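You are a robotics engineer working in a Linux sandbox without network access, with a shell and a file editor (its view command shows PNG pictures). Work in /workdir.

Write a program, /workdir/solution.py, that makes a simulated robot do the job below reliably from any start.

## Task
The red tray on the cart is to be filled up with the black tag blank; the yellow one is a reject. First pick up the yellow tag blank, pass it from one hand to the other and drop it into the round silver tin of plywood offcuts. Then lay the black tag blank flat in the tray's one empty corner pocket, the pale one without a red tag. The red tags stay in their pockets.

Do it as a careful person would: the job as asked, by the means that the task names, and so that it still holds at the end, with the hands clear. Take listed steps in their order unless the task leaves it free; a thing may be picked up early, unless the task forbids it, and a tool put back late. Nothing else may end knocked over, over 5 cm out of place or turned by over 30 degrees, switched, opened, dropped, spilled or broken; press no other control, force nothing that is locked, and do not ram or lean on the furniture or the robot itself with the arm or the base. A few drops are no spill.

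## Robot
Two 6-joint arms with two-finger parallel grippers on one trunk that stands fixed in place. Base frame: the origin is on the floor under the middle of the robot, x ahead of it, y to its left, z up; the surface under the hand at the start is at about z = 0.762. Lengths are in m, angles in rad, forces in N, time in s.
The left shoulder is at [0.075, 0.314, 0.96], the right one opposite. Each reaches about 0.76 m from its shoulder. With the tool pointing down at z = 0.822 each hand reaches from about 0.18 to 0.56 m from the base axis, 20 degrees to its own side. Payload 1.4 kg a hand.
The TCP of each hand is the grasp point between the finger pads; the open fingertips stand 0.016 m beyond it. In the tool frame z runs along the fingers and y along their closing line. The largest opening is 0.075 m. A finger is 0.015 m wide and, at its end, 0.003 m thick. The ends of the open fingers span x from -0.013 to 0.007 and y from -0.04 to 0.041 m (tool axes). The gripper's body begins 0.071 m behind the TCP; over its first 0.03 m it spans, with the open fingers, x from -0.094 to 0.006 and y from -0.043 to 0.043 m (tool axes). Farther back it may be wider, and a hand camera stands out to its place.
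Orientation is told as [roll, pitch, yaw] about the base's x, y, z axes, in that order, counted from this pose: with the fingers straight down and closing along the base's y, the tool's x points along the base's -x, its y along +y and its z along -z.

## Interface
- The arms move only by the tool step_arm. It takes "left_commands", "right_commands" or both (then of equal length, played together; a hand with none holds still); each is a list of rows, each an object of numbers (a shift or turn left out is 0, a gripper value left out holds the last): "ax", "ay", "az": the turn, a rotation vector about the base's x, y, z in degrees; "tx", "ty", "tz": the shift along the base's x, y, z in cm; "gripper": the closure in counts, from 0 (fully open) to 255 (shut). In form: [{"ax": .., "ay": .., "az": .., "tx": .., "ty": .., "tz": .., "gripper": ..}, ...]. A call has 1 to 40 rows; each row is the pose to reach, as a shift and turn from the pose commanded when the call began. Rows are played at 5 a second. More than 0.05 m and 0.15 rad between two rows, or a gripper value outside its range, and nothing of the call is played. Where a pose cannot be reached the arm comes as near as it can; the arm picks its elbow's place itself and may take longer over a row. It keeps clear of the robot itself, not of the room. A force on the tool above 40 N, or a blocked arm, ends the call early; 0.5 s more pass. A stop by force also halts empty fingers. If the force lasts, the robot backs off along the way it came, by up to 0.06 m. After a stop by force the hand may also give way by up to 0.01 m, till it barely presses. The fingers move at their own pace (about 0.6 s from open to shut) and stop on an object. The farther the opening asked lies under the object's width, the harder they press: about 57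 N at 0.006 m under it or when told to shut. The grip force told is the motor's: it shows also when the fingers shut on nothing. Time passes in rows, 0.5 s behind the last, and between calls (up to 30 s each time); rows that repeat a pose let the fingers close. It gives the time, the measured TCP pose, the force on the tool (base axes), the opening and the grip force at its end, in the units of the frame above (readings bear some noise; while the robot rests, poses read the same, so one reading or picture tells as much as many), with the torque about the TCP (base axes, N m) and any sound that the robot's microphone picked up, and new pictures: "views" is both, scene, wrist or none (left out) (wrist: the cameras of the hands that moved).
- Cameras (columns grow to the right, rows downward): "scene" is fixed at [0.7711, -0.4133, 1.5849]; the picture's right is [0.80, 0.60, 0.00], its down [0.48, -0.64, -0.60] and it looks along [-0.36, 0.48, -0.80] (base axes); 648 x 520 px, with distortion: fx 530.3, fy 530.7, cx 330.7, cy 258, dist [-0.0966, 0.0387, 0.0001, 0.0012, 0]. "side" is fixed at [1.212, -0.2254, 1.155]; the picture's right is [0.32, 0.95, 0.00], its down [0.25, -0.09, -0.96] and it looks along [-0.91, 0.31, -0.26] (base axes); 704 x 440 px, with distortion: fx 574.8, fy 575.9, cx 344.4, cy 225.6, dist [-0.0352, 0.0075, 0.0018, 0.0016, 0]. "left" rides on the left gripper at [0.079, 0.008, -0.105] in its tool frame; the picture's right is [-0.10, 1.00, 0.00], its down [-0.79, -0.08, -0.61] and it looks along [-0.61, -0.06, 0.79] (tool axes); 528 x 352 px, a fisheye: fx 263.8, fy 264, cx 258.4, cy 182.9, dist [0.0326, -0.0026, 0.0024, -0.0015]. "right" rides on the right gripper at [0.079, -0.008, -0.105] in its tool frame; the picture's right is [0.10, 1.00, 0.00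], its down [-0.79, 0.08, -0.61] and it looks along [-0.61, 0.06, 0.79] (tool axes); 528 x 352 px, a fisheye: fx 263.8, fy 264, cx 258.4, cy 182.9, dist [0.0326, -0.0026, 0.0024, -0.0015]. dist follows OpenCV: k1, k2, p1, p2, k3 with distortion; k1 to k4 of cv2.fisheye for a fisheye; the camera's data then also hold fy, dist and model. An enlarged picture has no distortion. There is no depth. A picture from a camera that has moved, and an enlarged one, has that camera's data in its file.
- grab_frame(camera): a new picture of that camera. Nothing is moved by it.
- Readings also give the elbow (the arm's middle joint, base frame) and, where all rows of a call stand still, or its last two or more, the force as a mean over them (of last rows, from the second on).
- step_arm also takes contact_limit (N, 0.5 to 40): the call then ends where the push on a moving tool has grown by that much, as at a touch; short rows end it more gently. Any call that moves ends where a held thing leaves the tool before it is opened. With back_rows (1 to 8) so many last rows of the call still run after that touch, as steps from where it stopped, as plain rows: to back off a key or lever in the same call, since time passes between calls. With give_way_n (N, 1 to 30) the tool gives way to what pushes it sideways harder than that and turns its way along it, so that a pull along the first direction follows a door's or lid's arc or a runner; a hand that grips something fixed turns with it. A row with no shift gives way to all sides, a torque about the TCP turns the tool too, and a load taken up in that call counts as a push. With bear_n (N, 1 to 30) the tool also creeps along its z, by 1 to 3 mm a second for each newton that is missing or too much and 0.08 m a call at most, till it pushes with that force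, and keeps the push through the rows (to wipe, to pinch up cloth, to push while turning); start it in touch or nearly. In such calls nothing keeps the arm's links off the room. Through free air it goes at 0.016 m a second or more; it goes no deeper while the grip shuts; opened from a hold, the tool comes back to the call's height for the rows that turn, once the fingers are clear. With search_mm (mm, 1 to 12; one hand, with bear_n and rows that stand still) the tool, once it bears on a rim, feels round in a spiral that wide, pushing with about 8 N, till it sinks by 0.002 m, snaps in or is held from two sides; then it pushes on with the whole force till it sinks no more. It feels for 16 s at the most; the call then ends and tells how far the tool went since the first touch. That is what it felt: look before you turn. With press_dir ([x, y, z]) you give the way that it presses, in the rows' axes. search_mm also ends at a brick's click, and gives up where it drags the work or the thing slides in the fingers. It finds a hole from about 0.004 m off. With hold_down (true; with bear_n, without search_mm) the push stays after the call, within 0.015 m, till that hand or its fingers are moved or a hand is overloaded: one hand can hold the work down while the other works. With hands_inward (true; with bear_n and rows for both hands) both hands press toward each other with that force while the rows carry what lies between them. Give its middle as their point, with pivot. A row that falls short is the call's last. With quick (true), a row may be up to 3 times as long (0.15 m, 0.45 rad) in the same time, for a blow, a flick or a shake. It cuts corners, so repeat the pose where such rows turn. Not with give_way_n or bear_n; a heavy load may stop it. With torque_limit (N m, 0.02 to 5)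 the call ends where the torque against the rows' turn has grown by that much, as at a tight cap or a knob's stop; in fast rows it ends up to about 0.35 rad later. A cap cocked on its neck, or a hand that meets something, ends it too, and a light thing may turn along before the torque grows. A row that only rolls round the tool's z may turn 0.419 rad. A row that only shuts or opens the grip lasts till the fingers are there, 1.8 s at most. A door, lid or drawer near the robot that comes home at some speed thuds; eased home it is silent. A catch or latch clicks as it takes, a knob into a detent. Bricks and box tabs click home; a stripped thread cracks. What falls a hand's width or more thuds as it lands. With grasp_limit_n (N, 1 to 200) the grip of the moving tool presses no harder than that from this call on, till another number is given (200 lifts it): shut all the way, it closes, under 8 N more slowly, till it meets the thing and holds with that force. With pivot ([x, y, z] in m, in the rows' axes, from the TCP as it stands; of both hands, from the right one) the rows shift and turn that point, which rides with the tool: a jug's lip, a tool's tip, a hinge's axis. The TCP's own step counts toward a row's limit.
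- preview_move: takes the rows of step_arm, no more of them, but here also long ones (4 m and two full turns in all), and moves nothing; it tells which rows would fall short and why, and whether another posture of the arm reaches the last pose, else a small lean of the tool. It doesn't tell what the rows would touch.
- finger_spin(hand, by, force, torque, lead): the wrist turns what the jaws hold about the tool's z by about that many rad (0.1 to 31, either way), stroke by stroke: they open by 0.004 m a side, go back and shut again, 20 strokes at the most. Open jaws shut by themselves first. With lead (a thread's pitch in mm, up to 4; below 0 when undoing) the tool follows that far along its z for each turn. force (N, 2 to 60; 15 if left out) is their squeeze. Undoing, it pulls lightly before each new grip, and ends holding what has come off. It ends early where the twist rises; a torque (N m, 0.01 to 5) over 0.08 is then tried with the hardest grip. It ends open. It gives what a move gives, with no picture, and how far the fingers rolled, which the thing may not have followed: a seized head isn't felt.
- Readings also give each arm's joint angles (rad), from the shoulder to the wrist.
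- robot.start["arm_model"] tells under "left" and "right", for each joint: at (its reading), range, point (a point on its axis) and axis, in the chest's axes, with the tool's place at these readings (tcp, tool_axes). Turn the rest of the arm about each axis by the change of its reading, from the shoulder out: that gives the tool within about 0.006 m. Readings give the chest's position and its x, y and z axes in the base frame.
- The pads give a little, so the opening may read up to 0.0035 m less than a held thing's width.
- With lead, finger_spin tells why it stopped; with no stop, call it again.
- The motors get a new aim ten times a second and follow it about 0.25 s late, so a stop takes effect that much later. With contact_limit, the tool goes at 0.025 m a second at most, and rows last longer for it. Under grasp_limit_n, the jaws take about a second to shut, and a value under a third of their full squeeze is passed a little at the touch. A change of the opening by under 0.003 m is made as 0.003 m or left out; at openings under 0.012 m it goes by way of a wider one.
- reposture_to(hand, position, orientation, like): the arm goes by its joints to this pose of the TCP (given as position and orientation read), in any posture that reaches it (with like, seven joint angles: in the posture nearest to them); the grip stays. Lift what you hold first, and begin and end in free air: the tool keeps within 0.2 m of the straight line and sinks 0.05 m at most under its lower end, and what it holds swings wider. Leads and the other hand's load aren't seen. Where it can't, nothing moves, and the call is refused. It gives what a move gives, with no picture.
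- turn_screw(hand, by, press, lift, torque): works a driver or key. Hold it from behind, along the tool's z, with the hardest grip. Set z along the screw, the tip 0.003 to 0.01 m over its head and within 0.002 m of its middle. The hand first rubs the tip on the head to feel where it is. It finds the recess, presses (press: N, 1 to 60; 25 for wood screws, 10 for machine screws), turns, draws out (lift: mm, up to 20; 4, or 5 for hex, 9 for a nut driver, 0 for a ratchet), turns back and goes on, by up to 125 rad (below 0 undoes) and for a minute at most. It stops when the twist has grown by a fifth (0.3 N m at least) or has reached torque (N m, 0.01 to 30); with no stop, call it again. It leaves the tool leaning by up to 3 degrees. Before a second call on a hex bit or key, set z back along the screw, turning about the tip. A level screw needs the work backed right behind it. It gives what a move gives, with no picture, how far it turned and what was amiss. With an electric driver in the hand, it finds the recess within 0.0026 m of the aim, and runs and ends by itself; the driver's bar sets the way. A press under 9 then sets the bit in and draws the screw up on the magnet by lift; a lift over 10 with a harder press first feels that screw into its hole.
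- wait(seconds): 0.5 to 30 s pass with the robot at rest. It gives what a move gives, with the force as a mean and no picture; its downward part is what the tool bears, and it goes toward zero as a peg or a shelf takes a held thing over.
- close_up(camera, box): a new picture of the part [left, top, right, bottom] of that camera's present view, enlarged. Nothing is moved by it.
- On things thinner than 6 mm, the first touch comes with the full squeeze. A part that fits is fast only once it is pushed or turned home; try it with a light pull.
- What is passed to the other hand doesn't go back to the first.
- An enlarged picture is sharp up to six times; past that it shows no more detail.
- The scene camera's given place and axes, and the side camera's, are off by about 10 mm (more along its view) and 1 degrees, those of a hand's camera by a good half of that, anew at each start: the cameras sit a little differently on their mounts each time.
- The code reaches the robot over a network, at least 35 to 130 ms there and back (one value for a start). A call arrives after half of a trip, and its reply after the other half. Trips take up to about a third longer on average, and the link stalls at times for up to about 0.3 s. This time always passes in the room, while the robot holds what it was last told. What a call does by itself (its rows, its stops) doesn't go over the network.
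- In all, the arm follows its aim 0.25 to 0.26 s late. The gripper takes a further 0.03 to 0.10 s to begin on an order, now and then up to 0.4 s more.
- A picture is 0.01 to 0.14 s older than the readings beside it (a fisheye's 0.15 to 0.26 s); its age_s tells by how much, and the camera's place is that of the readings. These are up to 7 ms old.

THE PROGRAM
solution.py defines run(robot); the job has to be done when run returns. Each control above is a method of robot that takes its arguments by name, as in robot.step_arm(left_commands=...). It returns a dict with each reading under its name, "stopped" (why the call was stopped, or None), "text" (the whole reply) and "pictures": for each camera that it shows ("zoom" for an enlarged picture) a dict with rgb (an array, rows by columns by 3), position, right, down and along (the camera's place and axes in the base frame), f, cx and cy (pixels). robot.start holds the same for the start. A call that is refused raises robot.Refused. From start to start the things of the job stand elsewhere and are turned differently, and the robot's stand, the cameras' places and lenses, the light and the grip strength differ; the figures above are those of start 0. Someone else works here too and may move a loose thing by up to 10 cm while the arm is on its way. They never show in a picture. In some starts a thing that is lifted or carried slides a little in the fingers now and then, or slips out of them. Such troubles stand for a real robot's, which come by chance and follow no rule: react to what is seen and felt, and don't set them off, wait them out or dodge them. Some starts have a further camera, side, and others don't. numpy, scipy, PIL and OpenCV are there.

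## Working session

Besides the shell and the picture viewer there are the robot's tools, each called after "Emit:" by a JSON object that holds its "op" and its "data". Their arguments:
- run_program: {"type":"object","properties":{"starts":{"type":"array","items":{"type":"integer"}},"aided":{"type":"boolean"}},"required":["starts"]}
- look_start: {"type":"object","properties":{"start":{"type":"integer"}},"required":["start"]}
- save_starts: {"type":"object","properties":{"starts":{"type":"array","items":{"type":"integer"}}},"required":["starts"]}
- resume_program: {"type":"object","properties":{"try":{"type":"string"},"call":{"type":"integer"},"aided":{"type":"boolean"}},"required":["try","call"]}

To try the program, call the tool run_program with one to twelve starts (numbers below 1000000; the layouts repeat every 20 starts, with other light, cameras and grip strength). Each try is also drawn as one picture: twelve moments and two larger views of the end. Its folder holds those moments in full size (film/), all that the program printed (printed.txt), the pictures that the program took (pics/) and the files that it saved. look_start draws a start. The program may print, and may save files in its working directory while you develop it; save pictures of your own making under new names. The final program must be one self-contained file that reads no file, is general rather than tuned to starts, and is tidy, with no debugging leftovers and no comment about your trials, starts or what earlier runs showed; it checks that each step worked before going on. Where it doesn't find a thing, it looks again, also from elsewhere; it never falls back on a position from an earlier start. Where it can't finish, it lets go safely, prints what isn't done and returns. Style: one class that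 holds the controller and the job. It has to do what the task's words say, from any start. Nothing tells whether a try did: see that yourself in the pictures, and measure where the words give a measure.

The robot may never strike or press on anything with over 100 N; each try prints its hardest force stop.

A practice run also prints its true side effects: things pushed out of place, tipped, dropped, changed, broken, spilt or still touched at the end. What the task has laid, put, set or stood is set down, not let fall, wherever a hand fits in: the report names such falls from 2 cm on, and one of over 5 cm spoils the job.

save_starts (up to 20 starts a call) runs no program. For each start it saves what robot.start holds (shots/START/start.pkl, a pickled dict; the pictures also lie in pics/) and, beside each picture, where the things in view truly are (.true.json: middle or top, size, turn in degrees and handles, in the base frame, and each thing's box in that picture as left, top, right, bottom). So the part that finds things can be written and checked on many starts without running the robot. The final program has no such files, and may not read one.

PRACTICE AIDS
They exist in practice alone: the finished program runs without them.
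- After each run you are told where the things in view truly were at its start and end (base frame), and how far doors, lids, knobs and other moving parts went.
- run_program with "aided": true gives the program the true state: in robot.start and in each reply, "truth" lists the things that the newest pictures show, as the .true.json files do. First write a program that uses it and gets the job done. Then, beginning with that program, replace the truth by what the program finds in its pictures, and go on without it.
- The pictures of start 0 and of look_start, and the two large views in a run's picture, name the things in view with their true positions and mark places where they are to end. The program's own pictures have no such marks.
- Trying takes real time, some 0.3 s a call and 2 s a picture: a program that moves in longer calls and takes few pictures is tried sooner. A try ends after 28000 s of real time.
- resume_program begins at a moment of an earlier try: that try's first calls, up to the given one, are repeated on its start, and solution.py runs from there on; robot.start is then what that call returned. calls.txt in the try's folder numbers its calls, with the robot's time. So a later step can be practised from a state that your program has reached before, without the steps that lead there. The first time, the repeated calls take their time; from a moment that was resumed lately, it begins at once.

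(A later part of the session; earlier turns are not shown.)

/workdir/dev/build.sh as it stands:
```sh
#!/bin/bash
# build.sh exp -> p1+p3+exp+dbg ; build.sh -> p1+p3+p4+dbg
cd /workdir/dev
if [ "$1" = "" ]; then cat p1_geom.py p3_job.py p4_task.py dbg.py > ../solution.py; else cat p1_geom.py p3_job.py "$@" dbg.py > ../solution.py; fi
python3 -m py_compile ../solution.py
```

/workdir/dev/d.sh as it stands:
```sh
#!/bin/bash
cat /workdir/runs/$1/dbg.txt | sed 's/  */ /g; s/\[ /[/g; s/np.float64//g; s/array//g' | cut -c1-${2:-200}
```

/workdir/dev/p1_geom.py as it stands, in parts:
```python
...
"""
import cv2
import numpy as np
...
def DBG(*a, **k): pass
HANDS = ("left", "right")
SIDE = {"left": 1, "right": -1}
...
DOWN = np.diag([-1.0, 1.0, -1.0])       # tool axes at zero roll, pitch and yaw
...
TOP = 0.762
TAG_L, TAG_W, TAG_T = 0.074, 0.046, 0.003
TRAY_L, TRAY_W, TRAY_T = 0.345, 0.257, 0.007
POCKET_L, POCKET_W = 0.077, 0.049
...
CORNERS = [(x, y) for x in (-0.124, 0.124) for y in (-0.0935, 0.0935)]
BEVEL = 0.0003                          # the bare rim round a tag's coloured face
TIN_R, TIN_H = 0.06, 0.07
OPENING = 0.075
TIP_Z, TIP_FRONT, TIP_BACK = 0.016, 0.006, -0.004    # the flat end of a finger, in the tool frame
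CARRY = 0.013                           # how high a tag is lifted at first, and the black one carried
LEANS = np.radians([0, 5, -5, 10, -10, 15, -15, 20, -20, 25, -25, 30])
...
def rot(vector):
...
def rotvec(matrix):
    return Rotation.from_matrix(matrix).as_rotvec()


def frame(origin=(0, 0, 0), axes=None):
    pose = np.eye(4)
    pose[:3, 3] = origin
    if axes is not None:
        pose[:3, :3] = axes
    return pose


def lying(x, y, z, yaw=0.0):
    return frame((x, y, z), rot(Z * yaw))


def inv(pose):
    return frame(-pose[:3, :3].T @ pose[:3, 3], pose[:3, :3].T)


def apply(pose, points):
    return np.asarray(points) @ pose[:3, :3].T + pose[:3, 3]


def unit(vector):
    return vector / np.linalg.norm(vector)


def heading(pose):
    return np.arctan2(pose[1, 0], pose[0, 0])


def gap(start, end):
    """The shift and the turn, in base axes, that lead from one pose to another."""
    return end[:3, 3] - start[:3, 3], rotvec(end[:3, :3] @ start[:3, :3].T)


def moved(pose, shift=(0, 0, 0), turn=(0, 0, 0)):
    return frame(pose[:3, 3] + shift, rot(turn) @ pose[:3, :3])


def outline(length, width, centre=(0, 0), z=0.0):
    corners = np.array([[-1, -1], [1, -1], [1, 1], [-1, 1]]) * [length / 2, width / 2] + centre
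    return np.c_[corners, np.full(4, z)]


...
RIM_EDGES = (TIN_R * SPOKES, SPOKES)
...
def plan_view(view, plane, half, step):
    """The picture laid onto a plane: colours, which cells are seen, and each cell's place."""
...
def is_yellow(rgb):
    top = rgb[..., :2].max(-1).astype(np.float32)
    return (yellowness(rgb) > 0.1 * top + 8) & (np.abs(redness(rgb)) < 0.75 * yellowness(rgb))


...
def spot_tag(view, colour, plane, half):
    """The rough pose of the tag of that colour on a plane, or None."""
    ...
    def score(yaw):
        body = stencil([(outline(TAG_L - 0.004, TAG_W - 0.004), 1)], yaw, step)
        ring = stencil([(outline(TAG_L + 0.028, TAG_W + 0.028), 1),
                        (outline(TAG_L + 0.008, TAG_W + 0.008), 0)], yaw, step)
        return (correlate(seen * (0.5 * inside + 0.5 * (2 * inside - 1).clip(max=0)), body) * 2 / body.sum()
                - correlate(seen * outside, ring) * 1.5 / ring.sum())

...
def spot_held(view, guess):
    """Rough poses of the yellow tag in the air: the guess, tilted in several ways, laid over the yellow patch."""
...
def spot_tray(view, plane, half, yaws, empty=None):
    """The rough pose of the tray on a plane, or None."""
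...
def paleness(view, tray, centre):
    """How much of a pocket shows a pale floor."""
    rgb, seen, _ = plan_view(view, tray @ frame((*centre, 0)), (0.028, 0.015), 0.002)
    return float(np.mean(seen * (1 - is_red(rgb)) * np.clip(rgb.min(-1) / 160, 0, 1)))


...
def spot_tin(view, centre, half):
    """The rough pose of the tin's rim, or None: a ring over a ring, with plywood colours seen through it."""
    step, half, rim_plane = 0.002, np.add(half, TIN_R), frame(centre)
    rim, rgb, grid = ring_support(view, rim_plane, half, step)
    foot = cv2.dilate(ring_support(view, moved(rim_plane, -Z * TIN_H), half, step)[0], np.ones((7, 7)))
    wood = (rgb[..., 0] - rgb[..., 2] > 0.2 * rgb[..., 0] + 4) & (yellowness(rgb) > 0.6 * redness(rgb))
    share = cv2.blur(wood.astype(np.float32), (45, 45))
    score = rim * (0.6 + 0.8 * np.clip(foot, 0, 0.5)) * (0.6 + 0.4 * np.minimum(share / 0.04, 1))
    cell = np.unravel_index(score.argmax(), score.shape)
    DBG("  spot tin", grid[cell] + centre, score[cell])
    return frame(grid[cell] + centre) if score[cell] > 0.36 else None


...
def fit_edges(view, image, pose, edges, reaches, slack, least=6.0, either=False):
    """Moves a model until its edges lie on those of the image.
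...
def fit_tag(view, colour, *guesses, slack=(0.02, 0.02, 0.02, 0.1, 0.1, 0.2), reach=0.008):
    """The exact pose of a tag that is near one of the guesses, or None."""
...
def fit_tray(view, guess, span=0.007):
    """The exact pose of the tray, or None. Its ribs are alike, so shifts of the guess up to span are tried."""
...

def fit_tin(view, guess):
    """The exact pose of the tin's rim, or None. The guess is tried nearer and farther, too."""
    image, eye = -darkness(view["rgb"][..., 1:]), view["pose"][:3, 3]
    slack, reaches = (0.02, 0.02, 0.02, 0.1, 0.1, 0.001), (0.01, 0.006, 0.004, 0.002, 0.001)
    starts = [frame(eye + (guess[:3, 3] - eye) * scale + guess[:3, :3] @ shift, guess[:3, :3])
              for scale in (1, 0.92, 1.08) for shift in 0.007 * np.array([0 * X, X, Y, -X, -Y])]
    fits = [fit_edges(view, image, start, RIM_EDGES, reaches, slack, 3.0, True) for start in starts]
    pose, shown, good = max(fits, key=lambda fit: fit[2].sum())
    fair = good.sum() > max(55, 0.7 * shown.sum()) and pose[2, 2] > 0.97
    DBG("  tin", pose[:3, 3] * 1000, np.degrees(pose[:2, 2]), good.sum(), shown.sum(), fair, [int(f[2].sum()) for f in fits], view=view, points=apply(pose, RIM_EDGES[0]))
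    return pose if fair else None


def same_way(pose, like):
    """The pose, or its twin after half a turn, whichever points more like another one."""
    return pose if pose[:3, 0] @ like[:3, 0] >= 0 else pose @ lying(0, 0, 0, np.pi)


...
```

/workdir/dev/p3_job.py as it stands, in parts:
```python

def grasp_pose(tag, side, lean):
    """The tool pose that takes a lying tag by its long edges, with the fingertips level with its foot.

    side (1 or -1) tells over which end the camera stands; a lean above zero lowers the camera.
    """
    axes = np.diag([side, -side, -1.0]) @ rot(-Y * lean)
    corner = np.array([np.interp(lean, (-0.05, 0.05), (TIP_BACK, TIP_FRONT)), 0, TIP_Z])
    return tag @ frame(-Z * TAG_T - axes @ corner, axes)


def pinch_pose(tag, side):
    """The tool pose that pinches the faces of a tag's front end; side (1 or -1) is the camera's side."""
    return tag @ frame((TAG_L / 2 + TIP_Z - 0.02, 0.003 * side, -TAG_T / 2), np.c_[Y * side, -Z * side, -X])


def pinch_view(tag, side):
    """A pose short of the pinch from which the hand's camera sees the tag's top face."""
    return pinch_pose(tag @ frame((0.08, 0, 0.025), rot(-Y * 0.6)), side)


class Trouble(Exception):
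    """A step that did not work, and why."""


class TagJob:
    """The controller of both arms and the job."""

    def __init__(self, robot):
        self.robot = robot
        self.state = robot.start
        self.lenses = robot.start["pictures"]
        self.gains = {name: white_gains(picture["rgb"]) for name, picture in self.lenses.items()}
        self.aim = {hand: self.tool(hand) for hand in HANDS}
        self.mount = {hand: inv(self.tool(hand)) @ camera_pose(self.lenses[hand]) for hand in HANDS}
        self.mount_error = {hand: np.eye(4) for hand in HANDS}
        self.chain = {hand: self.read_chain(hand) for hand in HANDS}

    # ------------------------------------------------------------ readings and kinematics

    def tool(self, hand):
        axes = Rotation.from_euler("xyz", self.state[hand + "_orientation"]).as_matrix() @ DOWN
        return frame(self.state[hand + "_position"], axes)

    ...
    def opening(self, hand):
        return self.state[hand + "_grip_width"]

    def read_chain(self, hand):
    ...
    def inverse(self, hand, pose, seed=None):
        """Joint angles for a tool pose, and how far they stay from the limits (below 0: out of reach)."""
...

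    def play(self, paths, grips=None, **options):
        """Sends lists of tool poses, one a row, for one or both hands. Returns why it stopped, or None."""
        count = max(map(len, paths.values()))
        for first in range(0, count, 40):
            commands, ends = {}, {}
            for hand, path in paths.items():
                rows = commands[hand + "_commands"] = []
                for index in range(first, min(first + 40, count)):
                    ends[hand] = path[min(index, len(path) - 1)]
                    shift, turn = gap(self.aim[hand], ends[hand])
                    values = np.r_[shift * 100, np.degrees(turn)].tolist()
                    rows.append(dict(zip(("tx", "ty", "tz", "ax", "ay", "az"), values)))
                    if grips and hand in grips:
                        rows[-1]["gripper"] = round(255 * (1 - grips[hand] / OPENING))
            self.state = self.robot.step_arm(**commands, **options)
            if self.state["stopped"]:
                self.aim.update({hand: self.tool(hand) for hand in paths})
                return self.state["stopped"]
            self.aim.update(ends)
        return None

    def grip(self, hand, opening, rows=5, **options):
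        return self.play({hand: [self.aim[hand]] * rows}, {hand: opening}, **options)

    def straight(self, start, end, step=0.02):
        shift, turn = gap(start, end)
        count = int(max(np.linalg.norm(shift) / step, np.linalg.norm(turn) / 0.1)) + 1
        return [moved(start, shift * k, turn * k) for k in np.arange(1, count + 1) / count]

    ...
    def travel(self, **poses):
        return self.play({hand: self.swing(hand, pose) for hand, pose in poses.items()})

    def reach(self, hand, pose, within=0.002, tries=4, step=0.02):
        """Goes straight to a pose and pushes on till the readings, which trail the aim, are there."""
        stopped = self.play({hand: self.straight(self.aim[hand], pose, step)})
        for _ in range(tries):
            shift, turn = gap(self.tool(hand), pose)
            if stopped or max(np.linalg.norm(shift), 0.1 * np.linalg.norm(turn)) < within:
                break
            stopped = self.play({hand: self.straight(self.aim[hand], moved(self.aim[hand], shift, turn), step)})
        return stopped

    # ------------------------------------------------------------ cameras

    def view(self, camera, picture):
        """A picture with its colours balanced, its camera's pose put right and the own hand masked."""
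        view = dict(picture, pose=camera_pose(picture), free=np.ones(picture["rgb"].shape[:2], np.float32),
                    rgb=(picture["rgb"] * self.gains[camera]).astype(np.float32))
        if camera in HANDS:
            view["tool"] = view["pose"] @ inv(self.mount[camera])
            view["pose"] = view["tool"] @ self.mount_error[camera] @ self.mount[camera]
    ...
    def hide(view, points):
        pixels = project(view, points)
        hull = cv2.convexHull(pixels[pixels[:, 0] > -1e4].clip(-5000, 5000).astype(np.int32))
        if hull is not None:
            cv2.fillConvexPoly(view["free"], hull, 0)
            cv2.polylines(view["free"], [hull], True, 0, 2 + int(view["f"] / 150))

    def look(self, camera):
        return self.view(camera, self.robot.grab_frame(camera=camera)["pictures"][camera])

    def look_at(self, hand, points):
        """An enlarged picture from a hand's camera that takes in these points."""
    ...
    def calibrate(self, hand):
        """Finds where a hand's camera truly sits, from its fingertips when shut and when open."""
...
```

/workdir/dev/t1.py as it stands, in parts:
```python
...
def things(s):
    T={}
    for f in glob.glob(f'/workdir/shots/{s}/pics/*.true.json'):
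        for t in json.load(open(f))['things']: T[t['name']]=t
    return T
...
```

View /workdir/dev/v.png

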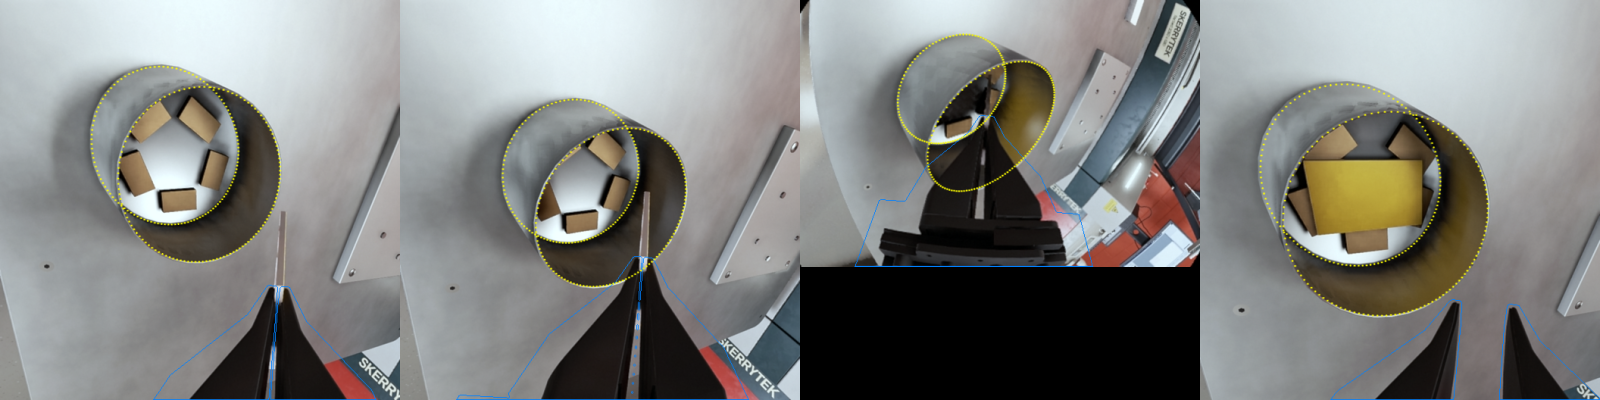

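```bash
cd /workdir/dev
python3 - <<'E'
s=open('p1_geom.py').read()
s=s.replace('''CARRY = 0.013 ''','''TIP_PLAY = 0.002                        # a fingertip touches a surface when it looks this high over it
CARRY = 0.013 ''')
s=s.replace("BEVEL = 0.0003 ","BEVEL = 0.0002 ")
s=s.replace('''def outline(length''','''def upright(pose):
    """The least turn that makes a pose level."""
    return rot(np.cross(pose[:3, 2], Z))


def outline(length''',1)
a=s.index('def fit_tin'); b=s.index('def same_way')
s=s[:a]+'''def fit_tin(view, *guesses):
    """The exact pose of the tin's rim, or None. Each guess is tried nearer, farther and shifted, too."""
    image, eye = 80 * np.log(view["rgb"][..., 1] + 30), view["pose"][:3, 3]
    slack, reaches = (0.02, 0.02, 0.02, 0.1, 0.1, 0.001), (0.01, 0.006, 0.004, 0.002, 0.001)
    starts = [frame(eye + (guess[:3, 3] - eye) * scale + shift, guess[:3, :3]) for guess in guesses
              for scale in (1, 0.94, 1.06) for shift in 0.007 * np.array([0 * X, X, Y, -X, -Y])]
    fits = [fit_edges(view, image, start, RIM_EDGES, reaches, slack, 3.0, True) for start in starts]
    if not fits:
        return None
    pose, shown, good = max(fits, key=lambda fit: fit[2].sum())
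    fair = good.sum() > max(50, 0.7 * shown.sum()) and pose[2, 2] > 0.96
    DBG("  tin", pose[:3, 3] * 1000, np.degrees(pose[:2, 2]), good.sum(), shown.sum(), fair, view=view, points=apply(pose, RIM_EDGES[0]))
    return pose if fair else None


'''+s[b:]
s=s.replace('''    DBG("  spot tin", grid[cell] + centre, score[cell])
''','')
open('p1_geom.py','w').write(s)

s=open('p3_job.py').read()
a=s.index('def grasp_pose'); b=s.index('class Trouble')
s=s[:a]+'''def grasp_pose(tag, side, lean):
    """The tool pose that takes a lying tag by its long edges, with the fingertips on the surface under it.

    side (1 or -1) tells over which end the camera stands; a lean above zero lowers the camera.
    """
    axes = np.diag([side, -side, -1.0]) @ rot(-Y * lean)
    corner = np.array([np.interp(lean, (-0.05, 0.05), (TIP_BACK, TIP_FRONT)), 0, TIP_Z])
    return tag @ frame(Z * (TIP_PLAY - TAG_T) - axes @ corner, axes)


def pinch_pose(tag, side, away=0.0):
    """The tool pose that pinches the faces of a tag's front end; side (1 or -1) is the camera's side.

    As away grows to 1, the hand draws back and tilts, so that its camera sees the tag's top face.
    """
    return (tag @ frame((TAG_L / 2 + TIP_Z - 0.02 + 0.08 * away, 0.003 * side, 0.04 * away - TAG_T / 2))
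            @ frame(axes=rot(-Y * 0.6 * away) @ np.c_[Y * side, -Z * side, -X]))


def seating(pocket, tag):
    """How far a tag's corners stay inside the pocket's edges, and how high their top stands over the tray."""
    corners = apply(inv(pocket) @ tag, outline(TAG_L, TAG_W))
    return ((POCKET_L / 2, POCKET_W / 2) - np.abs(corners[:, :2])).min(), corners[:, 2]


'''+s[b:]
a=s.index('    def play(self'); b=s.index('    def straight(self')
s=s[:a]+'''    def play(self, paths, grips=None, **options):
        """Sends lists of tool poses, one a row, for one or both hands. Tells whether all were played."""
        count = max(map(len, paths.values()))
        for first in range(0, count, 40):
            commands, ends = {}, {}
            for hand, path in paths.items():
                rows = commands[hand + "_commands"] = []
                for index in range(first, min(first + 40, count)):
                    ends[hand] = path[min(index, len(path) - 1)]
                    shift, turn = gap(self.aim[hand], ends[hand])
                    values = np.r_[shift * 100, np.degrees(turn)].tolist()
                    rows.append(dict(zip(("tx", "ty", "tz", "ax", "ay", "az"), values)))
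                    if grips and hand in grips:
                        rows[-1]["gripper"] = round(255 * (1 - grips[hand] / OPENING))
            self.state = self.robot.step_arm(**commands, **options)
            if self.state["stopped"]:
                DBG("STOPPED", self.state["stopped"], self.state["text"][:300])
                self.aim.update({hand: self.tool(hand) for hand in paths})
                return False
            self.aim.update(ends)
        return True

    def grip(self, hand, opening, rows=5):
        return self.play({hand: [self.aim[hand]] * rows}, {hand: opening})

'''+s[b:]
a=s.index('    def reach(self'); b=s.index('    # ------------------------------------------------------------ cameras')
s=s[:a]+'''    def nudge(self, hand, shift, turn=(0, 0, 0), step=0.02, **options):
        """Shifts and turns a hand's aim."""
        return self.play({hand: self.straight(self.aim[hand], moved(self.aim[hand], shift, turn), step)}, **options)

    def reach(self, hand, pose, within=0.003, tries=4, step=0.02):
        """Goes straight to a pose and pushes on till the readings, which trail the aim, are there."""
        for _ in range(tries):
            shift, turn = gap(self.tool(hand), pose)
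            if max(np.linalg.norm(shift), 0.06 * np.linalg.norm(turn)) < within:
                break
            if not self.nudge(hand, shift, turn, step):
                return False
        return True

    def advance(self, hand, pose, thing, within=0.003, tries=4):
        """Reaches a pose that was measured from a level thing. Returns where that should show now, or None.

        How much the thing seems to be tilted tells how the hand's readings are askew.
        """
        shift = pose[:3, 3] - self.tool(hand)[:3, 3]
        drift = upright(thing) @ shift - shift
        return moved(thing, drift) if self.reach(hand, moved(pose, drift), within, tries, 0.015) else None

    def rise(self, hand, height=0.89):
        """Lifts a hand straight up, as far towards this height as it reaches."""
        start = self.tool(hand)
        for share in (1.0, 0.7, 0.4):
            pose = moved(start, Z * share * (height - start[2, 3]))
            if height > start[2, 3] and self.inverse(hand, pose, self.joints(hand))[1] > 0:
                self.play({hand: self.straight(self.aim[hand], pose)})
                return

    def hover(self, hand, pose, height):
        """Travels to a pose above the given one, drawn back towards the shoulder as far as is needed."""
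        inward = unit((self.chain[hand]["point"][0] - pose[:3, 3]) * (1, 1, 0))
        for back in np.arange(0, 0.13, 0.02):
            above = moved(pose, Z * height + inward * back)
            if self.room(hand, above) > 0.05:
                break
        return self.travel(**{hand: above})

    def park(self, *hands):
        """Takes hands up and aside, out of the fixed cameras' way."""
        for hand in hands:
            self.rise(hand)
        for _ in range(2):
            if self.travel(**{hand: frame((0.3, 0.36 * SIDE[hand], 1.0), DOWN) for hand in hands}):
                break

'''+s[b:]
open('p3_job.py','w').write(s)
E
cat > p4_task.py <<'E'

    # ------------------------------------------------------------ finding things

    def outlooks(self, hands):
        """Views of the cart from ever more places: the fixed cameras, then these hands' cameras."""
        for camera in ("scene", "side"):
            if camera in self.lenses:
                yield self.look(camera)
        for y in (0.33, 0.14, 0.48):
            for hand in hands:
                self.rise(hand)
                self.travel(**{hand: frame((0.36, y * SIDE[hand], 0.98), rot(-Y * 0.3) @ DOWN)})
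                view = self.look(hand)
                self.park(hand)
                yield view

    def tray_sightings(self, hands):
        for view in self.outlooks(hands):
            tray = spot_tray(view, lying(0.5, 0, TOP + TRAY_T), (0.4, 0.8), np.radians(np.arange(0, 180, 3)))
            if tray is not None:
                yield view, tray

    def tin_sightings(self, hands):
        for view in self.outlooks(hands):
            tin = spot_tin(view, (0.47, 0, TOP + TIN_H), (0.25, 0.7))
            DBG("tin sighting", None if tin is None else tin[:3, 3] * 1000)
            if tin is not None:
                self.tin = tin
                yield tin

    def tag_sightings(self, colour, hands):
        """Rough poses of a tag. Along with the black one, the tray's is brought up to date."""
        if colour == "yellow":
            searches = ((view, lying(0.47, 0, TOP), (0.3, 0.8)) for view in self.outlooks(hands))
        else:
            searches = ((view, tray, (0.3, 0.26)) for view, tray in self.tray_sightings(hands))
        for view, surface, half in searches:
            tag = spot_tag(view, colour, surface @ frame(Z * TAG_T), half)
            DBG("sighting", colour, None if tag is None else tag[:3, 3] * 1000, view=view, tag=tag)
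            if tag is not None:
                if colour == "black":
                    self.tray = same_way(surface, self.tray)
                yield tag

    def see_tag(self, hand, colour, guess):
        """Measures a tag that should be where it was last seen."""
        return fit_tag(self.look_at(hand, apply(guess, outline(TAG_L + 0.03, TAG_W + 0.04))), colour, guess)

    def seek_tag(self, hand, colour, guess):
        """Measures a tag that may lie a hand's width from the guess. Returns the picture, too."""
        view = self.look_at(hand, apply(guess, outline(0.24, 0.24)))
        rough = [spot_tag(view, colour, moved(guess, Z * up), 0.18) for up in (0, -0.02, 0.02)]
        rough = [same_way(tag, guess) for tag in rough if tag is not None]
        DBG("  seek", len(rough), view=view, tag=rough[0] if rough else None)
        return view, fit_tag(view, colour, *rough)

    def see_tin(self, hand, guess):
        """Measures the tin, first where it should be and then round about. Returns the picture, too."""
        view = self.look_at(hand, apply(guess, outline(0.22, 0.22)))
        tin = fit_tin(view, guess)
        if tin is None:
            rough = [spot_tin(view, guess[:3, 3] + Z * up, 0.14) for up in np.arange(-0.042, 0.043, 0.014)]
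            tin = fit_tin(view, *[frame(pose[:3, 3], guess[:3, :3]) for pose in rough if pose is not None])
        return view, tin

    def see_both(self, hand, tray, tag, span=0.007):
        """Measures the tray and the black tag in one picture; either may come out as None."""
        view = self.look_at(hand, apply(tag, outline(0.15, 0.14)))
        found = fit_tag(view, "black", tag)
        self.hide(view, apply(tag if found is None else found, outline(TAG_L + 0.006, TAG_W + 0.004)))
        return fit_tray(view, tray, span), found

    def pocket(self, tray, like):
        """The pose of the empty pocket's mouth, pointing the way that is nearer to a tag's."""
        return same_way(tray @ frame((*self.corner, 0)), like)

    def prepare(self):
        """Gets an overview, and calibrates both hand cameras over a part of the cart that is bright."""
        self.park(*HANDS)
        for view, tray in self.tray_sightings(HANDS):
            pale = np.array([paleness(view, tray, corner) for corner in CORNERS])
            DBG("tray sighting", tray[:3, 3] * 1000, np.degrees(heading(tray)), pale, view=view, tray=tray)
            if pale.max() > 0.5 and np.sort(pale)[-2] < 0.4 * pale.max():
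                self.tray, self.corner = tray, CORNERS[pale.argmax()]
                break
        else:
            raise Trouble("the tray's empty pocket was not found")
        if next(self.tin_sightings(HANDS), None) is None:
            raise Trouble("the tin was not found")
        for hand in HANDS:
            spots = [np.array((x, y * SIDE[hand], 0.95)) for y in (0.32, 0.2, 0.44, 0.1) for x in (0.38, 0.33)]
            spots.sort(key=lambda spot: np.linalg.norm((spot + 0.1 * X - self.tin[:3, 3])[:2]) < 0.18)
            for spot in spots:
                self.travel(**{hand: frame(spot, DOWN)})
                if self.calibrate(hand):
                    break
            else:
                raise Trouble(f"the {hand} camera does not show the fingertips clearly")
            self.park(hand)

    # ------------------------------------------------------------ picking a tag up

    def choose_grasp(self, hands, *places):
        """The hand, side and lean that reach a tag at all these places most easily, or None."""
        options = []
        for hand in hands:
            for side in (1, -1):
                for lean in LEANS:
                    poses = [moved(grasp_pose(place, side, lean), Z * up) for place in places for up in (0, 0.045)]
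                    room = self.room(hand, *poses)
                    if room > 0.03:
                        options.append((abs(lean) + 3 * max(0, 0.15 - room) - 0.05 * room, hand, side, lean))
                    if room > 0.15:
                        break
        return min(options)[1:] if options else None

    def approach(self, colour, hands):
        """Brings one of these hands over a tag.

        Returns the grasp, the tag's pose as that hand sees it and, for the black tag, the tray's.
        """
        for tag in self.tag_sightings(colour, hands):
            tray, hand = self.tray if colour == "black" else None, None
            for _ in range(5):
                places = [tag] if tray is None else [tag, self.pocket(tray, tag)]
                grasp = self.choose_grasp([hand], *places) if hand else None
                grasp = grasp or self.choose_grasp(hands, *places)
                DBG("grasp", grasp)
                if grasp is None:
                    break
                pose = grasp_pose(tag, *grasp[1:])
                shift, turn = gap(self.tool(grasp[0]), pose)
                if hand == grasp[0] and np.linalg.norm(turn) < 0.35 and np.linalg.norm(shift) < 0.17:
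                    return grasp, tag, tray
                if hand not in (None, grasp[0]):
                    self.park(hand)
                hand, guess = grasp[0], tag
                self.hover(hand, pose, 0.1)
                view, tag = self.seek_tag(hand, colour, guess)
                if tag is not None and tray is not None:
                    self.hide(view, apply(tag, outline(TAG_L + 0.006, TAG_W + 0.004)))
                    stayed = np.linalg.norm(gap(guess, tag)[0][:2]) < 0.06
                    tray = fit_tray(view, tag @ inv(guess) @ tray, 0.021) if stayed else None
                    tag = None if tray is None else tag
                if tag is None:
                    break
            if hand is not None:
                self.park(hand)
        raise Trouble(f"the {colour} tag blank was not found within reach")

    def touch_down(self, colour, tag, grasp, opening, above=0.0):
        """Sets the fingertips down beside a tag, or on it, measuring it anew at each stage. Returns its pose."""
        hand, side, lean = grasp

        def goal(height):
            return grasp_pose(tag @ frame(Z * (above + height)), side, lean)

        for height in (0.045, 0.016, 0.004):
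            if height > 0.01 and self.tool(hand)[2, 3] < goal(height)[2, 3] - 0.005:
                continue
            if height < 0.01:
                self.grip(hand, opening, 2)
            tag = self.advance(hand, goal(height), tag, 0.0012 + 0.05 * height)
            tag = None if tag is None else self.see_tag(hand, colour, tag)
            if tag is None:
                return None
        stalled = 0.0
        for _ in range(8):
            shift, turn = gap(self.tool(hand), goal(0))
            DBG("down", shift * 1000, np.degrees(turn), stalled * 1000, self.state[hand + "_wrist_force"])
            if np.linalg.norm(shift[:2]) > 0.005:
                return None
            if shift[2] > -0.0001 or stalled > 0.004:
                break
            before = self.tool(hand)[2, 3]
            self.nudge(hand, shift - Z * 0.0015, step=0.004)
            stalled = stalled + 0.0015 - shift[2] if before - self.tool(hand)[2, 3] < 0.0005 else 0.0
            tag = self.see_tag(hand, colour, tag)
            if tag is None:
                return None
        return tag

    def holds_edges(self, hand):
        return abs(self.opening(hand) - TAG_W + 0.001) < 0.004

    def holds_faces(self, hand):
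        return 0.001 < self.opening(hand) < 2 * TAG_T

    def in_hand(self, hand, colour, held):
        """Measures anew how a tag sits between the fingers; None if it is not there."""
        if not self.holds_edges(hand):
            return None
        view = self.look_at(hand, apply(self.tool(hand) @ held, outline(TAG_L + 0.04, TAG_W + 0.04)))
        tag = fit_tag(view, colour, self.tool(hand) @ held)
        if tag is None:
            tag = fit_tag(view, colour, *[self.tool(hand) @ held @ frame(X * shift, rot(Y * tilt))
                                          for shift in (-0.012, 0, 0.012) for tilt in (-0.5, -0.25, 0, 0.25, 0.5)])
        return None if tag is None else inv(self.tool(hand)) @ tag

    def lift(self, colour, tag, grasp):
        """Grips a lying tag and lifts it a little. Returns its pose in the tool and where it lay, or None."""
        hand = grasp[0]
        tag = self.touch_down(colour, tag, grasp, 0.058)
        if tag is not None:
            self.nudge(hand, Z * 0.001)
            self.grip(hand, 0, 6)
            held = self.in_hand(hand, colour, inv(self.tool(hand)) @ tag)
            DBG("gripped", self.opening(hand), self.state[hand + "_wrist_force"])
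            if held is not None:
                self.reach(hand, moved(self.tool(hand), Z * CARRY), step=0.008)
                held = self.in_hand(hand, colour, held)
            if held is not None and np.linalg.norm((self.tool(hand) @ held)[:3, 3] - tag[:3, 3]) > 0.4 * CARRY:
                return held, tag
        self.let_go(hand)
        return None

    def let_go(self, hand):
        """Sets down what a hand may hold, opens it and parks it."""
        if self.holds_edges(hand) or self.holds_faces(hand):
            self.nudge(hand, Z * (TOP - 0.02 - self.tool(hand)[2, 3]), step=0.01, contact_limit=8)
        self.grip(hand, min(OPENING, self.opening(hand) + 0.012), 3)
        self.rise(hand)
        self.grip(hand, OPENING, 2)
        self.park(hand)

    # ------------------------------------------------------------ the yellow tag

    def choose_meeting(self, giver, taker, held):
        """Where the tag is passed: its free end rises towards the taker, low over the cart, away from the tin."""
        options, base = [], self.chain[taker]["point"][0]
        for x in (0.44, 0.4):
            for y in np.arange(-0.15, 0.21, 0.05):
                for swing in (0, -0.3, 0.3):
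                    tag = lying(x, y, 0.88, np.arctan2(base[1] - y, base[0] - x) + swing) @ frame(axes=rot(-Y * 0.75))
                    room = self.room(giver, tag @ inv(held))
                    for side in (1, -1) if room > 0 else ():
                        both = min(room, self.room(taker, *(pinch_pose(tag, side, away) for away in (0, 1.3))))
                        crowding = max(0, 0.2 - np.linalg.norm(gap(tag, self.tin)[0][:2]))
                        if both > 0.05:
                            options.append((min(both, 0.3) - 5 * crowding + x - 0.2 * abs(y), len(options), tag, side))
        if not options:
            raise Trouble("the hands cannot meet")
        return max(options)[2:]

    def pinch(self, taker, tag, side):
        """Closes in on the tag that the other hand holds, and pinches its faces. Tells whether it has it."""
        self.travel(**{taker: pinch_pose(tag, side, 1.3)})
        places = []
        for away in (1.0, 1.0, 0.5):
            if not self.reach(taker, pinch_pose(tag, side, away)):
                return False
            view = self.look_at(taker, apply(tag, outline(0.13, 0.13)))
            tag = fit_tag(view, "yellow", tag, *spot_held(view, tag))
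            if tag is None:
                return False
            places.append(tag[:3, 3])
            DBG("pinch view", away, tag[:3, 3] * 1000, np.degrees(rotvec(tag[:3, :3])))
        tag = moved(tag, np.clip(places[-1] - places[-2], -0.008, 0.008))
        level = pinch_pose(tag @ frame(X * 0.035), side)
        if not (self.reach(taker, level) and self.reach(taker, pinch_pose(tag, side), 0.002, step=0.012)):
            return False
        DBG("in", view=self.look_at(taker, apply(tag, outline(0.1, 0.1))), tag=tag)
        DBG("before", self.tool(taker)[:3, 3] * 1000)
        self.grip(taker, 0, 6)
        DBG("pinched", self.opening(taker), self.tool(taker)[:3, 3] * 1000)
        return self.holds_faces(taker)

    def hand_over(self, giver, taker, held):
        """Passes the yellow tag. Returns its pose in the taker's tool, or None if it was lost before that."""
        held = same_way(held, np.eye(4))
        meeting, side = self.choose_meeting(giver, taker, held)
        DBG("meeting", meeting[:3, 3], np.degrees(heading(meeting)), side)
        self.rise(giver, 0.87)
        for _ in range(3):
            if self.holds_edges(giver):
                self.travel(**{giver: meeting @ inv(held)})
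            held = self.in_hand(giver, "yellow", held)
            if held is None:
                self.let_go(giver)
                return None
            self.grip(taker, 0.045, 1)
            passed = self.pinch(taker, self.tool(giver) @ held, side)
            leaver = giver if passed else taker
            self.grip(leaver, OPENING if passed else 0.045)
            self.nudge(leaver, -0.06 * self.tool(leaver)[:3, 2])
            self.park(leaver)
            self.grip(leaver, OPENING, 1)
            if passed:
                return inv(pinch_pose(np.eye(4), side))
        raise Trouble("the yellow tag blank could not be passed to the other hand")

    def drop_pose(self, hand, held, tin):
        """The tool pose that lets the tag go low in the middle of the tin, with its yellow face upwards."""
        outward = (tin[:3, 3] - self.chain[hand]["point"][0])[:2]
        best, options = 0.15 if self.holds_edges(hand) else 0.5, []
        for lean in (best, best - 0.2, best + 0.2):
            for roll in (np.pi / 2, -np.pi / 2):
                axes = rot(Z * np.arctan2(outward[1], outward[0])) @ rot(-Y * lean) @ rot(Z * roll) @ DOWN
                corners = apply(frame(axes=axes) @ held, outline(TAG_L, TAG_W))
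                depth = min(TIN_H - 0.02 + corners[:, 2].min(), 0.0)
                pose = tin @ frame((*-corners.mean(0)[:2], -depth), axes)
                joints, room = self.inverse(hand, pose)
                if min(room, self.room(hand, moved(pose, Z * 0.07))) > 0.05:
                    cost = abs(lean - best) + 0.2 * abs(joints[5] - self.joints(hand)[5]) + ((axes @ held[:3, :3])[2, 2] < 0)
                    options.append((cost, len(options), pose))
        if not options:
            raise Trouble("the tin is out of reach")
        return min(options)[2]

    def drop_in_tin(self, hand, held):
        """Lowers the tag into the tin and lets it go. Tells whether it was in the hand till then."""
        def holding():
            return self.holds_faces(hand) or self.holds_edges(hand)

        self.rise(hand, 0.93)
        for tin in itertools.chain([self.tin], self.tin_sightings([hand])):
            self.hover(hand, self.drop_pose(hand, held, tin), 0.12)
            tin = self.see_tin(hand, tin)[1]
            for height in (0.07, 0.035, 0.0):
                if tin is not None and holding():
                    tin = self.advance(hand, moved(self.drop_pose(hand, held, tin), tin[:3, 2] * height), tin, 0.004)
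                    tin = None if tin is None else self.see_tin(hand, tin)[1]
            if not holding():
                return False
            if tin is not None and np.linalg.norm(gap(self.tool(hand), self.drop_pose(hand, held, tin))[0]) < 0.012:
                DBG("release", gap(self.tool(hand), self.drop_pose(hand, held, tin))[0] * 1000, self.state[hand + "_wrist_force"])
                self.grip(hand, self.opening(hand) + (0.012 if self.holds_edges(hand) else 0.025))
                DBG("released", self.state[hand + "_wrist_force"], self.see_tin(hand, tin)[1] is None)
                return True
            self.rise(hand, 0.96)
            self.park(hand)
        raise Trouble("the tin was not found")

    def yellow_in_tin(self, hand):
        """Looks into the tin from above, and parks the hand."""
        self.rise(hand, 0.94)
        self.grip(hand, OPENING, 1)
        outward = unit((self.tin[:3, 3] - self.chain[hand]["point"][0]) * (1, 1, 0))
        axes = rot(Z * np.arctan2(outward[1], outward[0])) @ rot(-Y * 0.5) @ rot(Z * np.pi) @ DOWN
        eye = apply(frame(axes=axes), self.mount[hand][:3, 3])
        self.hover(hand, frame((self.tin[:3, 3] - eye) * (1, 1, 0), axes), 0.94)
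        view, tin = self.see_tin(hand, self.tin)
        self.park(hand)
        if tin is None:
            return False
        rgb, seen, grid = plan_view(view, tin @ frame(-Z * (TIN_H - 0.01)), 0.05, 0.001)
        area = np.sum(seen * is_yellow(rgb) * (np.linalg.norm(grid, axis=-1) < 0.05)) * 1e-6
        DBG("yellow area", area / (TAG_L * TAG_W))
        return area > 0.3 * TAG_L * TAG_W

    def reject_yellow(self):
        """Picks the yellow tag up, passes it on and drops it into the tin. Once passed, it stays with that hand."""
        taker = None
        for _ in range(8):
            grasp, tag, _ = self.approach("yellow", [taker] if taker else HANDS)
            lifted = self.lift("yellow", tag, grasp)
            if lifted is None:
                continue
            held = lifted[0]
            if taker is None:
                other = HANDS[1 - HANDS.index(grasp[0])]
                held = self.hand_over(grasp[0], other, held)
                if held is None:
                    continue
                taker = other
            released = self.drop_in_tin(taker, held)
            if self.yellow_in_tin(taker) or released:
                return
        raise Trouble("the yellow tag blank kept slipping")

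    # ------------------------------------------------------------ the black tag

    def carry_to_pocket(self, hand, tray, held):
        """Steers the held tag, low over the tray, to just above the pocket. Returns the tray's pose, or None."""
        for step in range(16):
            if not self.holds_edges(hand):
                return None
            tray, tag = self.see_both(hand, tray, self.tool(hand) @ held, 0.014)
            if tag is None:
                held = self.in_hand(hand, "black", held)
                tag = None if held is None else self.tool(hand) @ held
            if tray is None or tag is None:
                return None
            held, pocket = inv(self.tool(hand)) @ tag, self.pocket(tray, tag)
            margin, heights = seating(pocket, tag)
            tips = [(x, y * TAG_W / 2, TIP_Z) for x in (TIP_BACK, TIP_FRONT) for y in (-1, 1)]
            low = TAG_T + 0.001 + max(0, TIP_PLAY - TAG_T - apply(inv(held), tips)[:, 2].min())
            DBG("servo", (inv(pocket) @ tag)[:3, 3] * 1000, np.degrees(rotvec((inv(pocket) @ tag)[:3, :3])), "margin", margin * 1000, "low", low * 1000, self.state[hand + "_wrist_force"])
            if margin > (0.0007 if step < 11 else 0.0002) and heights.mean() < low + 0.0012:
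                break
            height = low if margin > -0.003 else low + 0.004 if margin > -0.04 else TAG_T + CARRY
            shift, turn = gap(tag, pocket @ frame(Z * height))
            share = min(1, 0.045 / np.linalg.norm(shift), 0.4 / np.linalg.norm(turn))
            goal = moved(tag, shift * share, turn * share) @ inv(held)
            tray = self.advance(hand, goal, tray, *((0.0004, 8) if margin > -0.003 else (0.002, 4)))
            if tray is None:
                return None
        return tray

    def draw_in(self, grasp, tray, tag):
        """Sets the fingertips on a tag that rests on the pocket's edge, and slides it home."""
        hand = grasp[0]
        seen = self.touch_down("black", tag, grasp, 0.02, TAG_T)
        if seen is None:
            return
        tray, tag = seen @ inv(tag) @ tray, seen
        for _ in range(10):
            tray, tag = self.see_both(hand, tray, tag)
            if tray is None or tag is None or self.seated(tray, tag):
                return
            shift, turn = gap(tag, self.pocket(tray, tag))
            self.nudge(hand, shift * (1, 1, 0) * min(1.5, 0.005 / np.linalg.norm(shift)), turn * Z, 0.004)

    def seated(self, tray, tag):
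        margin, heights = seating(self.pocket(tray, tag), tag)
        DBG("seating", (inv(self.pocket(tray, tag)) @ tag)[:3, 3] * 1000, margin * 1000, heights * 1000)
        return margin > -0.0008 and heights.max() < 0.002

    def fill_tray(self):
        """Lays the black tag into the empty pocket, and looks that it lies flat in there."""
        for _ in range(8):
            grasp, tag, tray = self.approach("black", HANDS)
            hand = grasp[0]
            if seating(self.pocket(tray, tag), tag)[0] < -0.012:
                lifted = self.lift("black", tag, grasp)
                if lifted is None:
                    continue
                held, lay = lifted
                tray = self.carry_to_pocket(hand, lay @ inv(tag) @ tray, held)
                if tray is None:
                    self.let_go(hand)
                    continue
                tag = self.pocket(tray, self.tool(hand) @ held)
                self.grip(hand, 0.054, 3)
            for _ in range(3):
                shown = self.advance(hand, grasp_pose(tag @ frame(Z * 0.025), *grasp[1:]), tray)
                if shown is None:
                    break
                self.grip(hand, OPENING, 2)
                tray, tag = self.see_both(hand, shown, shown @ inv(tray) @ tag)
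                if tray is None or tag is None or seating(self.pocket(tray, tag), tag)[0] < -0.015:
                    break
                if self.seated(tray, tag):
                    self.park(hand)
                    return
                self.draw_in(grasp, tray, tag)
            self.let_go(hand)
        raise Trouble("the black tag blank would not go into the pocket")

    def run(self):
        undone = ["the yellow tag blank is not in the tin", "the black tag blank is not in its pocket"]
        try:
            self.prepare()
            for step in (self.reject_yellow, self.fill_tray):
                step()
                undone.pop(0)
            print("Done: the yellow tag blank is in the tin, and the black one lies in the tray's corner pocket.")
        except (Trouble, self.robot.Refused) as why:
            print(f"Not done: {' and '.join(undone)} ({why}).")
            for hand in HANDS:
                with contextlib.suppress(Trouble, self.robot.Refused):
                    self.let_go(hand)


def run(robot):
    TagJob(robot).run()
E
sed -i 's/^import cv2$/import contextlib\nimport itertools\n\nimport cv2/' p1_geom.py
python3 - <<'E'
s=open('/workdir/dev/p3_job.py').read()
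s=s.replace('''        self.chain = {hand: self.read_chain(hand) for hand in HANDS}
''','''        self.chain = {hand: self.read_chain(hand) for hand in HANDS}
        self.tray = self.corner = self.tin = None
''')
open('/workdir/dev/p3_job.py','w').write(s)
E
./build.sh; python3 -m pyflakes ../solution.py 2>&1 | head
```

```text
python3.13: No module named pyflakes
```

Emit:
{"op": "run_program", "data": {"starts": [1]}}

```text
start 1: the program ran to its end; ended at 122 s after 102 calls; force stops 0; side effects: none; picture: runs/011_start1/film.png
truly, at the start (base frame, m): yellow tag blank middle [0.404, 0.485, 0.764], turned -100.0 degrees; offcut tin middle [0.42, -0.254, 0.797], turned -10.0 degrees; black tag blank middle [0.365, 0.1, 0.771], turned -90.0 degrees; red tray corner pocket top [0.341, -0.024, 0.766], turned -90.0 degrees; red tag blank middle [0.342, 0.224, 0.768], turned -90.0 degrees; red tag blank middle [0.342, 0.141, 0.768], turned -90.0 degrees; red tag blank middle [0.397, 0.224, 0.768], turned -90.0 degrees; red tag blank middle [0.397, 0.141, 0.768], turned -90.0 degrees; red tag blank middle [0.342, 0.059, 0.768], turned -90.0 degrees; red tag blank middle [0.396, -0.024, 0.768], turned -90.0 degrees; red tag blank middle [0.397, 0.059, 0.768], turned -90.0 degrees; red tray middle [0.435, 0.1, 0.765], turned -90.0 degrees; red tag blank middle [0.474, 0.224, 0.768], turned -90.0 degrees; red tag blank middle [0.474, 0.141, 0.768], turned -90.0 degrees; red tag blank middle [0.473, -0.024, 0.768], turned -90.0 degrees; plywood offcut middle [0.396, -0.23, 0.769], turned -136.0 degrees
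truly, at the end (base frame, m): yellow tag blank middle [0.427, -0.26, 0.774], turned -172.0 degrees; offcut tin middle [0.42, -0.254, 0.797], turned -10.0 degrees; black tag blank middle [0.365, 0.1, 0.771], turned -90.0 degrees; red tray corner pocket top [0.341, -0.024, 0.766], turned -90.0 degrees; red tag blank middle [0.342, 0.224, 0.768], turned -90.0 degrees; plywood offcut middle [0.389, -0.269, 0.769], turned -64.0 degrees; plywood offcut middle [0.425, -0.288, 0.769], turned 8.0 degrees; red tag blank middle [0.397, 0.224, 0.768], turned -90.0 degrees; plywood offcut middle [0.396, -0.23, 0.769], turned -136.0 degrees; plywood offcut middle [0.461, -0.264, 0.769], turned 88.0 degrees; plywood offcut middle [0.436, -0.224, 0.769], turned 152.0 degrees; red tag blank middle [0.342, 0.141, 0.768], turned -90.0 degrees; red tag blank middle [0.474, 0.224, 0.768], turned -90.0 degrees; red tag blank middle [0.397, 0.141, 0.768], turned -90.0 degrees; red tag blank middle [0.529, 0.224, 0.768], turned -90.0 degrees; red tag blank middle [0.474, 0.141, 0.768], turned -90.0 degrees
[109|48] released [-0.8, -0.7, 0.3] False
Not done: the yellow tag blank is not in the tin and the black tag blank is not in its pocket (a pose is out of the right hand's reach).
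```

```bash
cd /workdir/dev; ./d.sh 011_start1
```

```text
[3|0] tray sighting [415. 97. 769.] 90.0 [0. 1. 0. 0.]
[3|1] tin sighting [402. -260. 832.]
[10|2] calib left [3.39 -2.34 -2.17] -0.026 0.065
[18|3] calib right [0.61 7.07 1.74] -0.174 0.067
[20|4] sighting yellow [378. 494. 765.]
[20|5] grasp ('left', -1, (0.0))
[25|6] seek 3
[25|7] tag yellow 236 [45, 73, 45, 73] True [236, 236, 236]
[25|8] grasp ('left', -1, (0.0))
[27|9] tag yellow 236 [45, 73, 45, 73] True 
[29|10] tag yellow 236 [0, 0, 0, 0] False 
[38|11] sighting yellow [358. 440. 765.]
[38|12] grasp ('left', -1, (0.0))
[44|13] seek 3
[44|14] tag yellow 236 [45, 73, 45, 73] True [236, 236, 236]
[44|15] grasp ('left', -1, (0.0))
[46|16] tag yellow 236 [45, 73, 45, 73] True 
[47|17] tag yellow 236 [45, 73, 45, 73] True 
[50|18] tag yellow 236 [45, 73, 45, 73] True 
[50|19] down [-0.23 0.64 -3.71] [-0.03 0.03 0. ] 0.0 [1.2, 1.2, 1.4]
[51|20] tag yellow 236 [45, 73, 45, 73] True 
[51|21] down [-0.42 0.5 -0.3 ] [-0.06 -0.1 0.15] 0.0 [-3.0, -1.1, 2.5]
[52|22] tag yellow 236 [45, 73, 45, 73] True 
[52|23] down [-0.37 0.57 -0.28] [-0.11 -0.03 0.23] 1.802 [-2.9, -0.8, 4.4]
[53|24] tag yellow 236 [45, 73, 45, 73] True 
[53|25] down [-0.37 0.56 -0.27] [-0.11 -0.06 0.24] 3.58 [-3.5, -0.5, 4.6]
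[54|26] tag yellow 236 [45, 73, 45, 73] True 
[54|27] down [-0.3 0.54 -0.31] [-0.09 0.03 0.46] 5.353 [-2.3, -1.8, 5.9]
[57|28] tag yellow 182 [45, 41, 45, 51] True 
[57|29] gripped 0.045 [-3.2, -2.0, 4.7]
[60|30] tag yellow 181 [45, 42, 45, 49] True 
[60|31] meeting [0.4 -0.05 0.88] -126.496 1
[66|32] tag yellow 181 [45, 49, 45, 42] True 
[75|33] tag yellow 236 [45, 33, 44, 73] True [0, 194, 175, 194, 195, 146, 175, 195, 174, 193, 174, 194, 175, 194, 177]
[75|34] pinch view 1.0 [403.88 -60.83 860.13] [-54.43 -15.74 -116.04]
[77|35] tag yellow 236 [45, 39, 34, 73] True [124, 191, 190, 190, 160, 158, 190, 190, 190, 191, 190, 165, 147, 191, 191]
[77|36] pinch view 1.0 [401.77 -57.9 865.78] [-55.82 -14.95 -115.98]
[79|37] tag yellow 236 [45, 45, 35, 73] True [197, 197, 198, 198, 103, 149, 198, 197, 198, 197, 198, 109, 90, 198, 198]
[79|38] pinch view 0.5 [404.83 -52.67 859.37] [-55.67 -14.32 -115.19]
[84|39] in
[84|40] before [399.3 -70.4 873.9]
[87|41] pinched 0.002 [400.1 -68.9 875.8]
[98|42] tin [408.48 -259.49 806.41] [7.68 -0.39] 106 120 True
[101|43] tin [414.64 -256.54 810.59] [6.8 -1.32] 82 101 True
[105|44] tin [418.06 -256.58 809.16] [6.6 -1.55] 79 94 True
[107|45] tin [422.06 -257.22 808.59] [6.35 -1.24] 79 84 True
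[107|46] release [-2.13 -0.34 -2.23] [-1.7, -1.1, 3.8]
[109|47] tin [422.29 -257.21 809.35] [6.43 -1.11] 83 86 True
[109|48] released [-0.8, -0.7, 0.3] False
Not done: the yellow tag blank is not in the tin and the black tag blank is not in its pocket (a pose is out of the right hand's reach).
```

```bash
cd /workdir/dev; python3 - <<'E'
s=open('p4_task.py').read()
a=s.index('    def yellow_in_tin'); b=s.index('        view, tin = self.see_tin(hand, self.tin)')
s=s[:a]+'''    def yellow_in_tin(self, hand, held):
        """Looks into the tin from above, and parks the hand."""
        self.rise(hand, 0.94)
        self.grip(hand, OPENING, 1)
        self.hover(hand, self.drop_pose(hand, held, self.tin), 0.13)
'''+s[b:]
s=s.replace("self.yellow_in_tin(taker) or","self.yellow_in_tin(taker, held) or")
open('p4_task.py','w').write(s)
E
./build.sh
```

```text
(no output)
```

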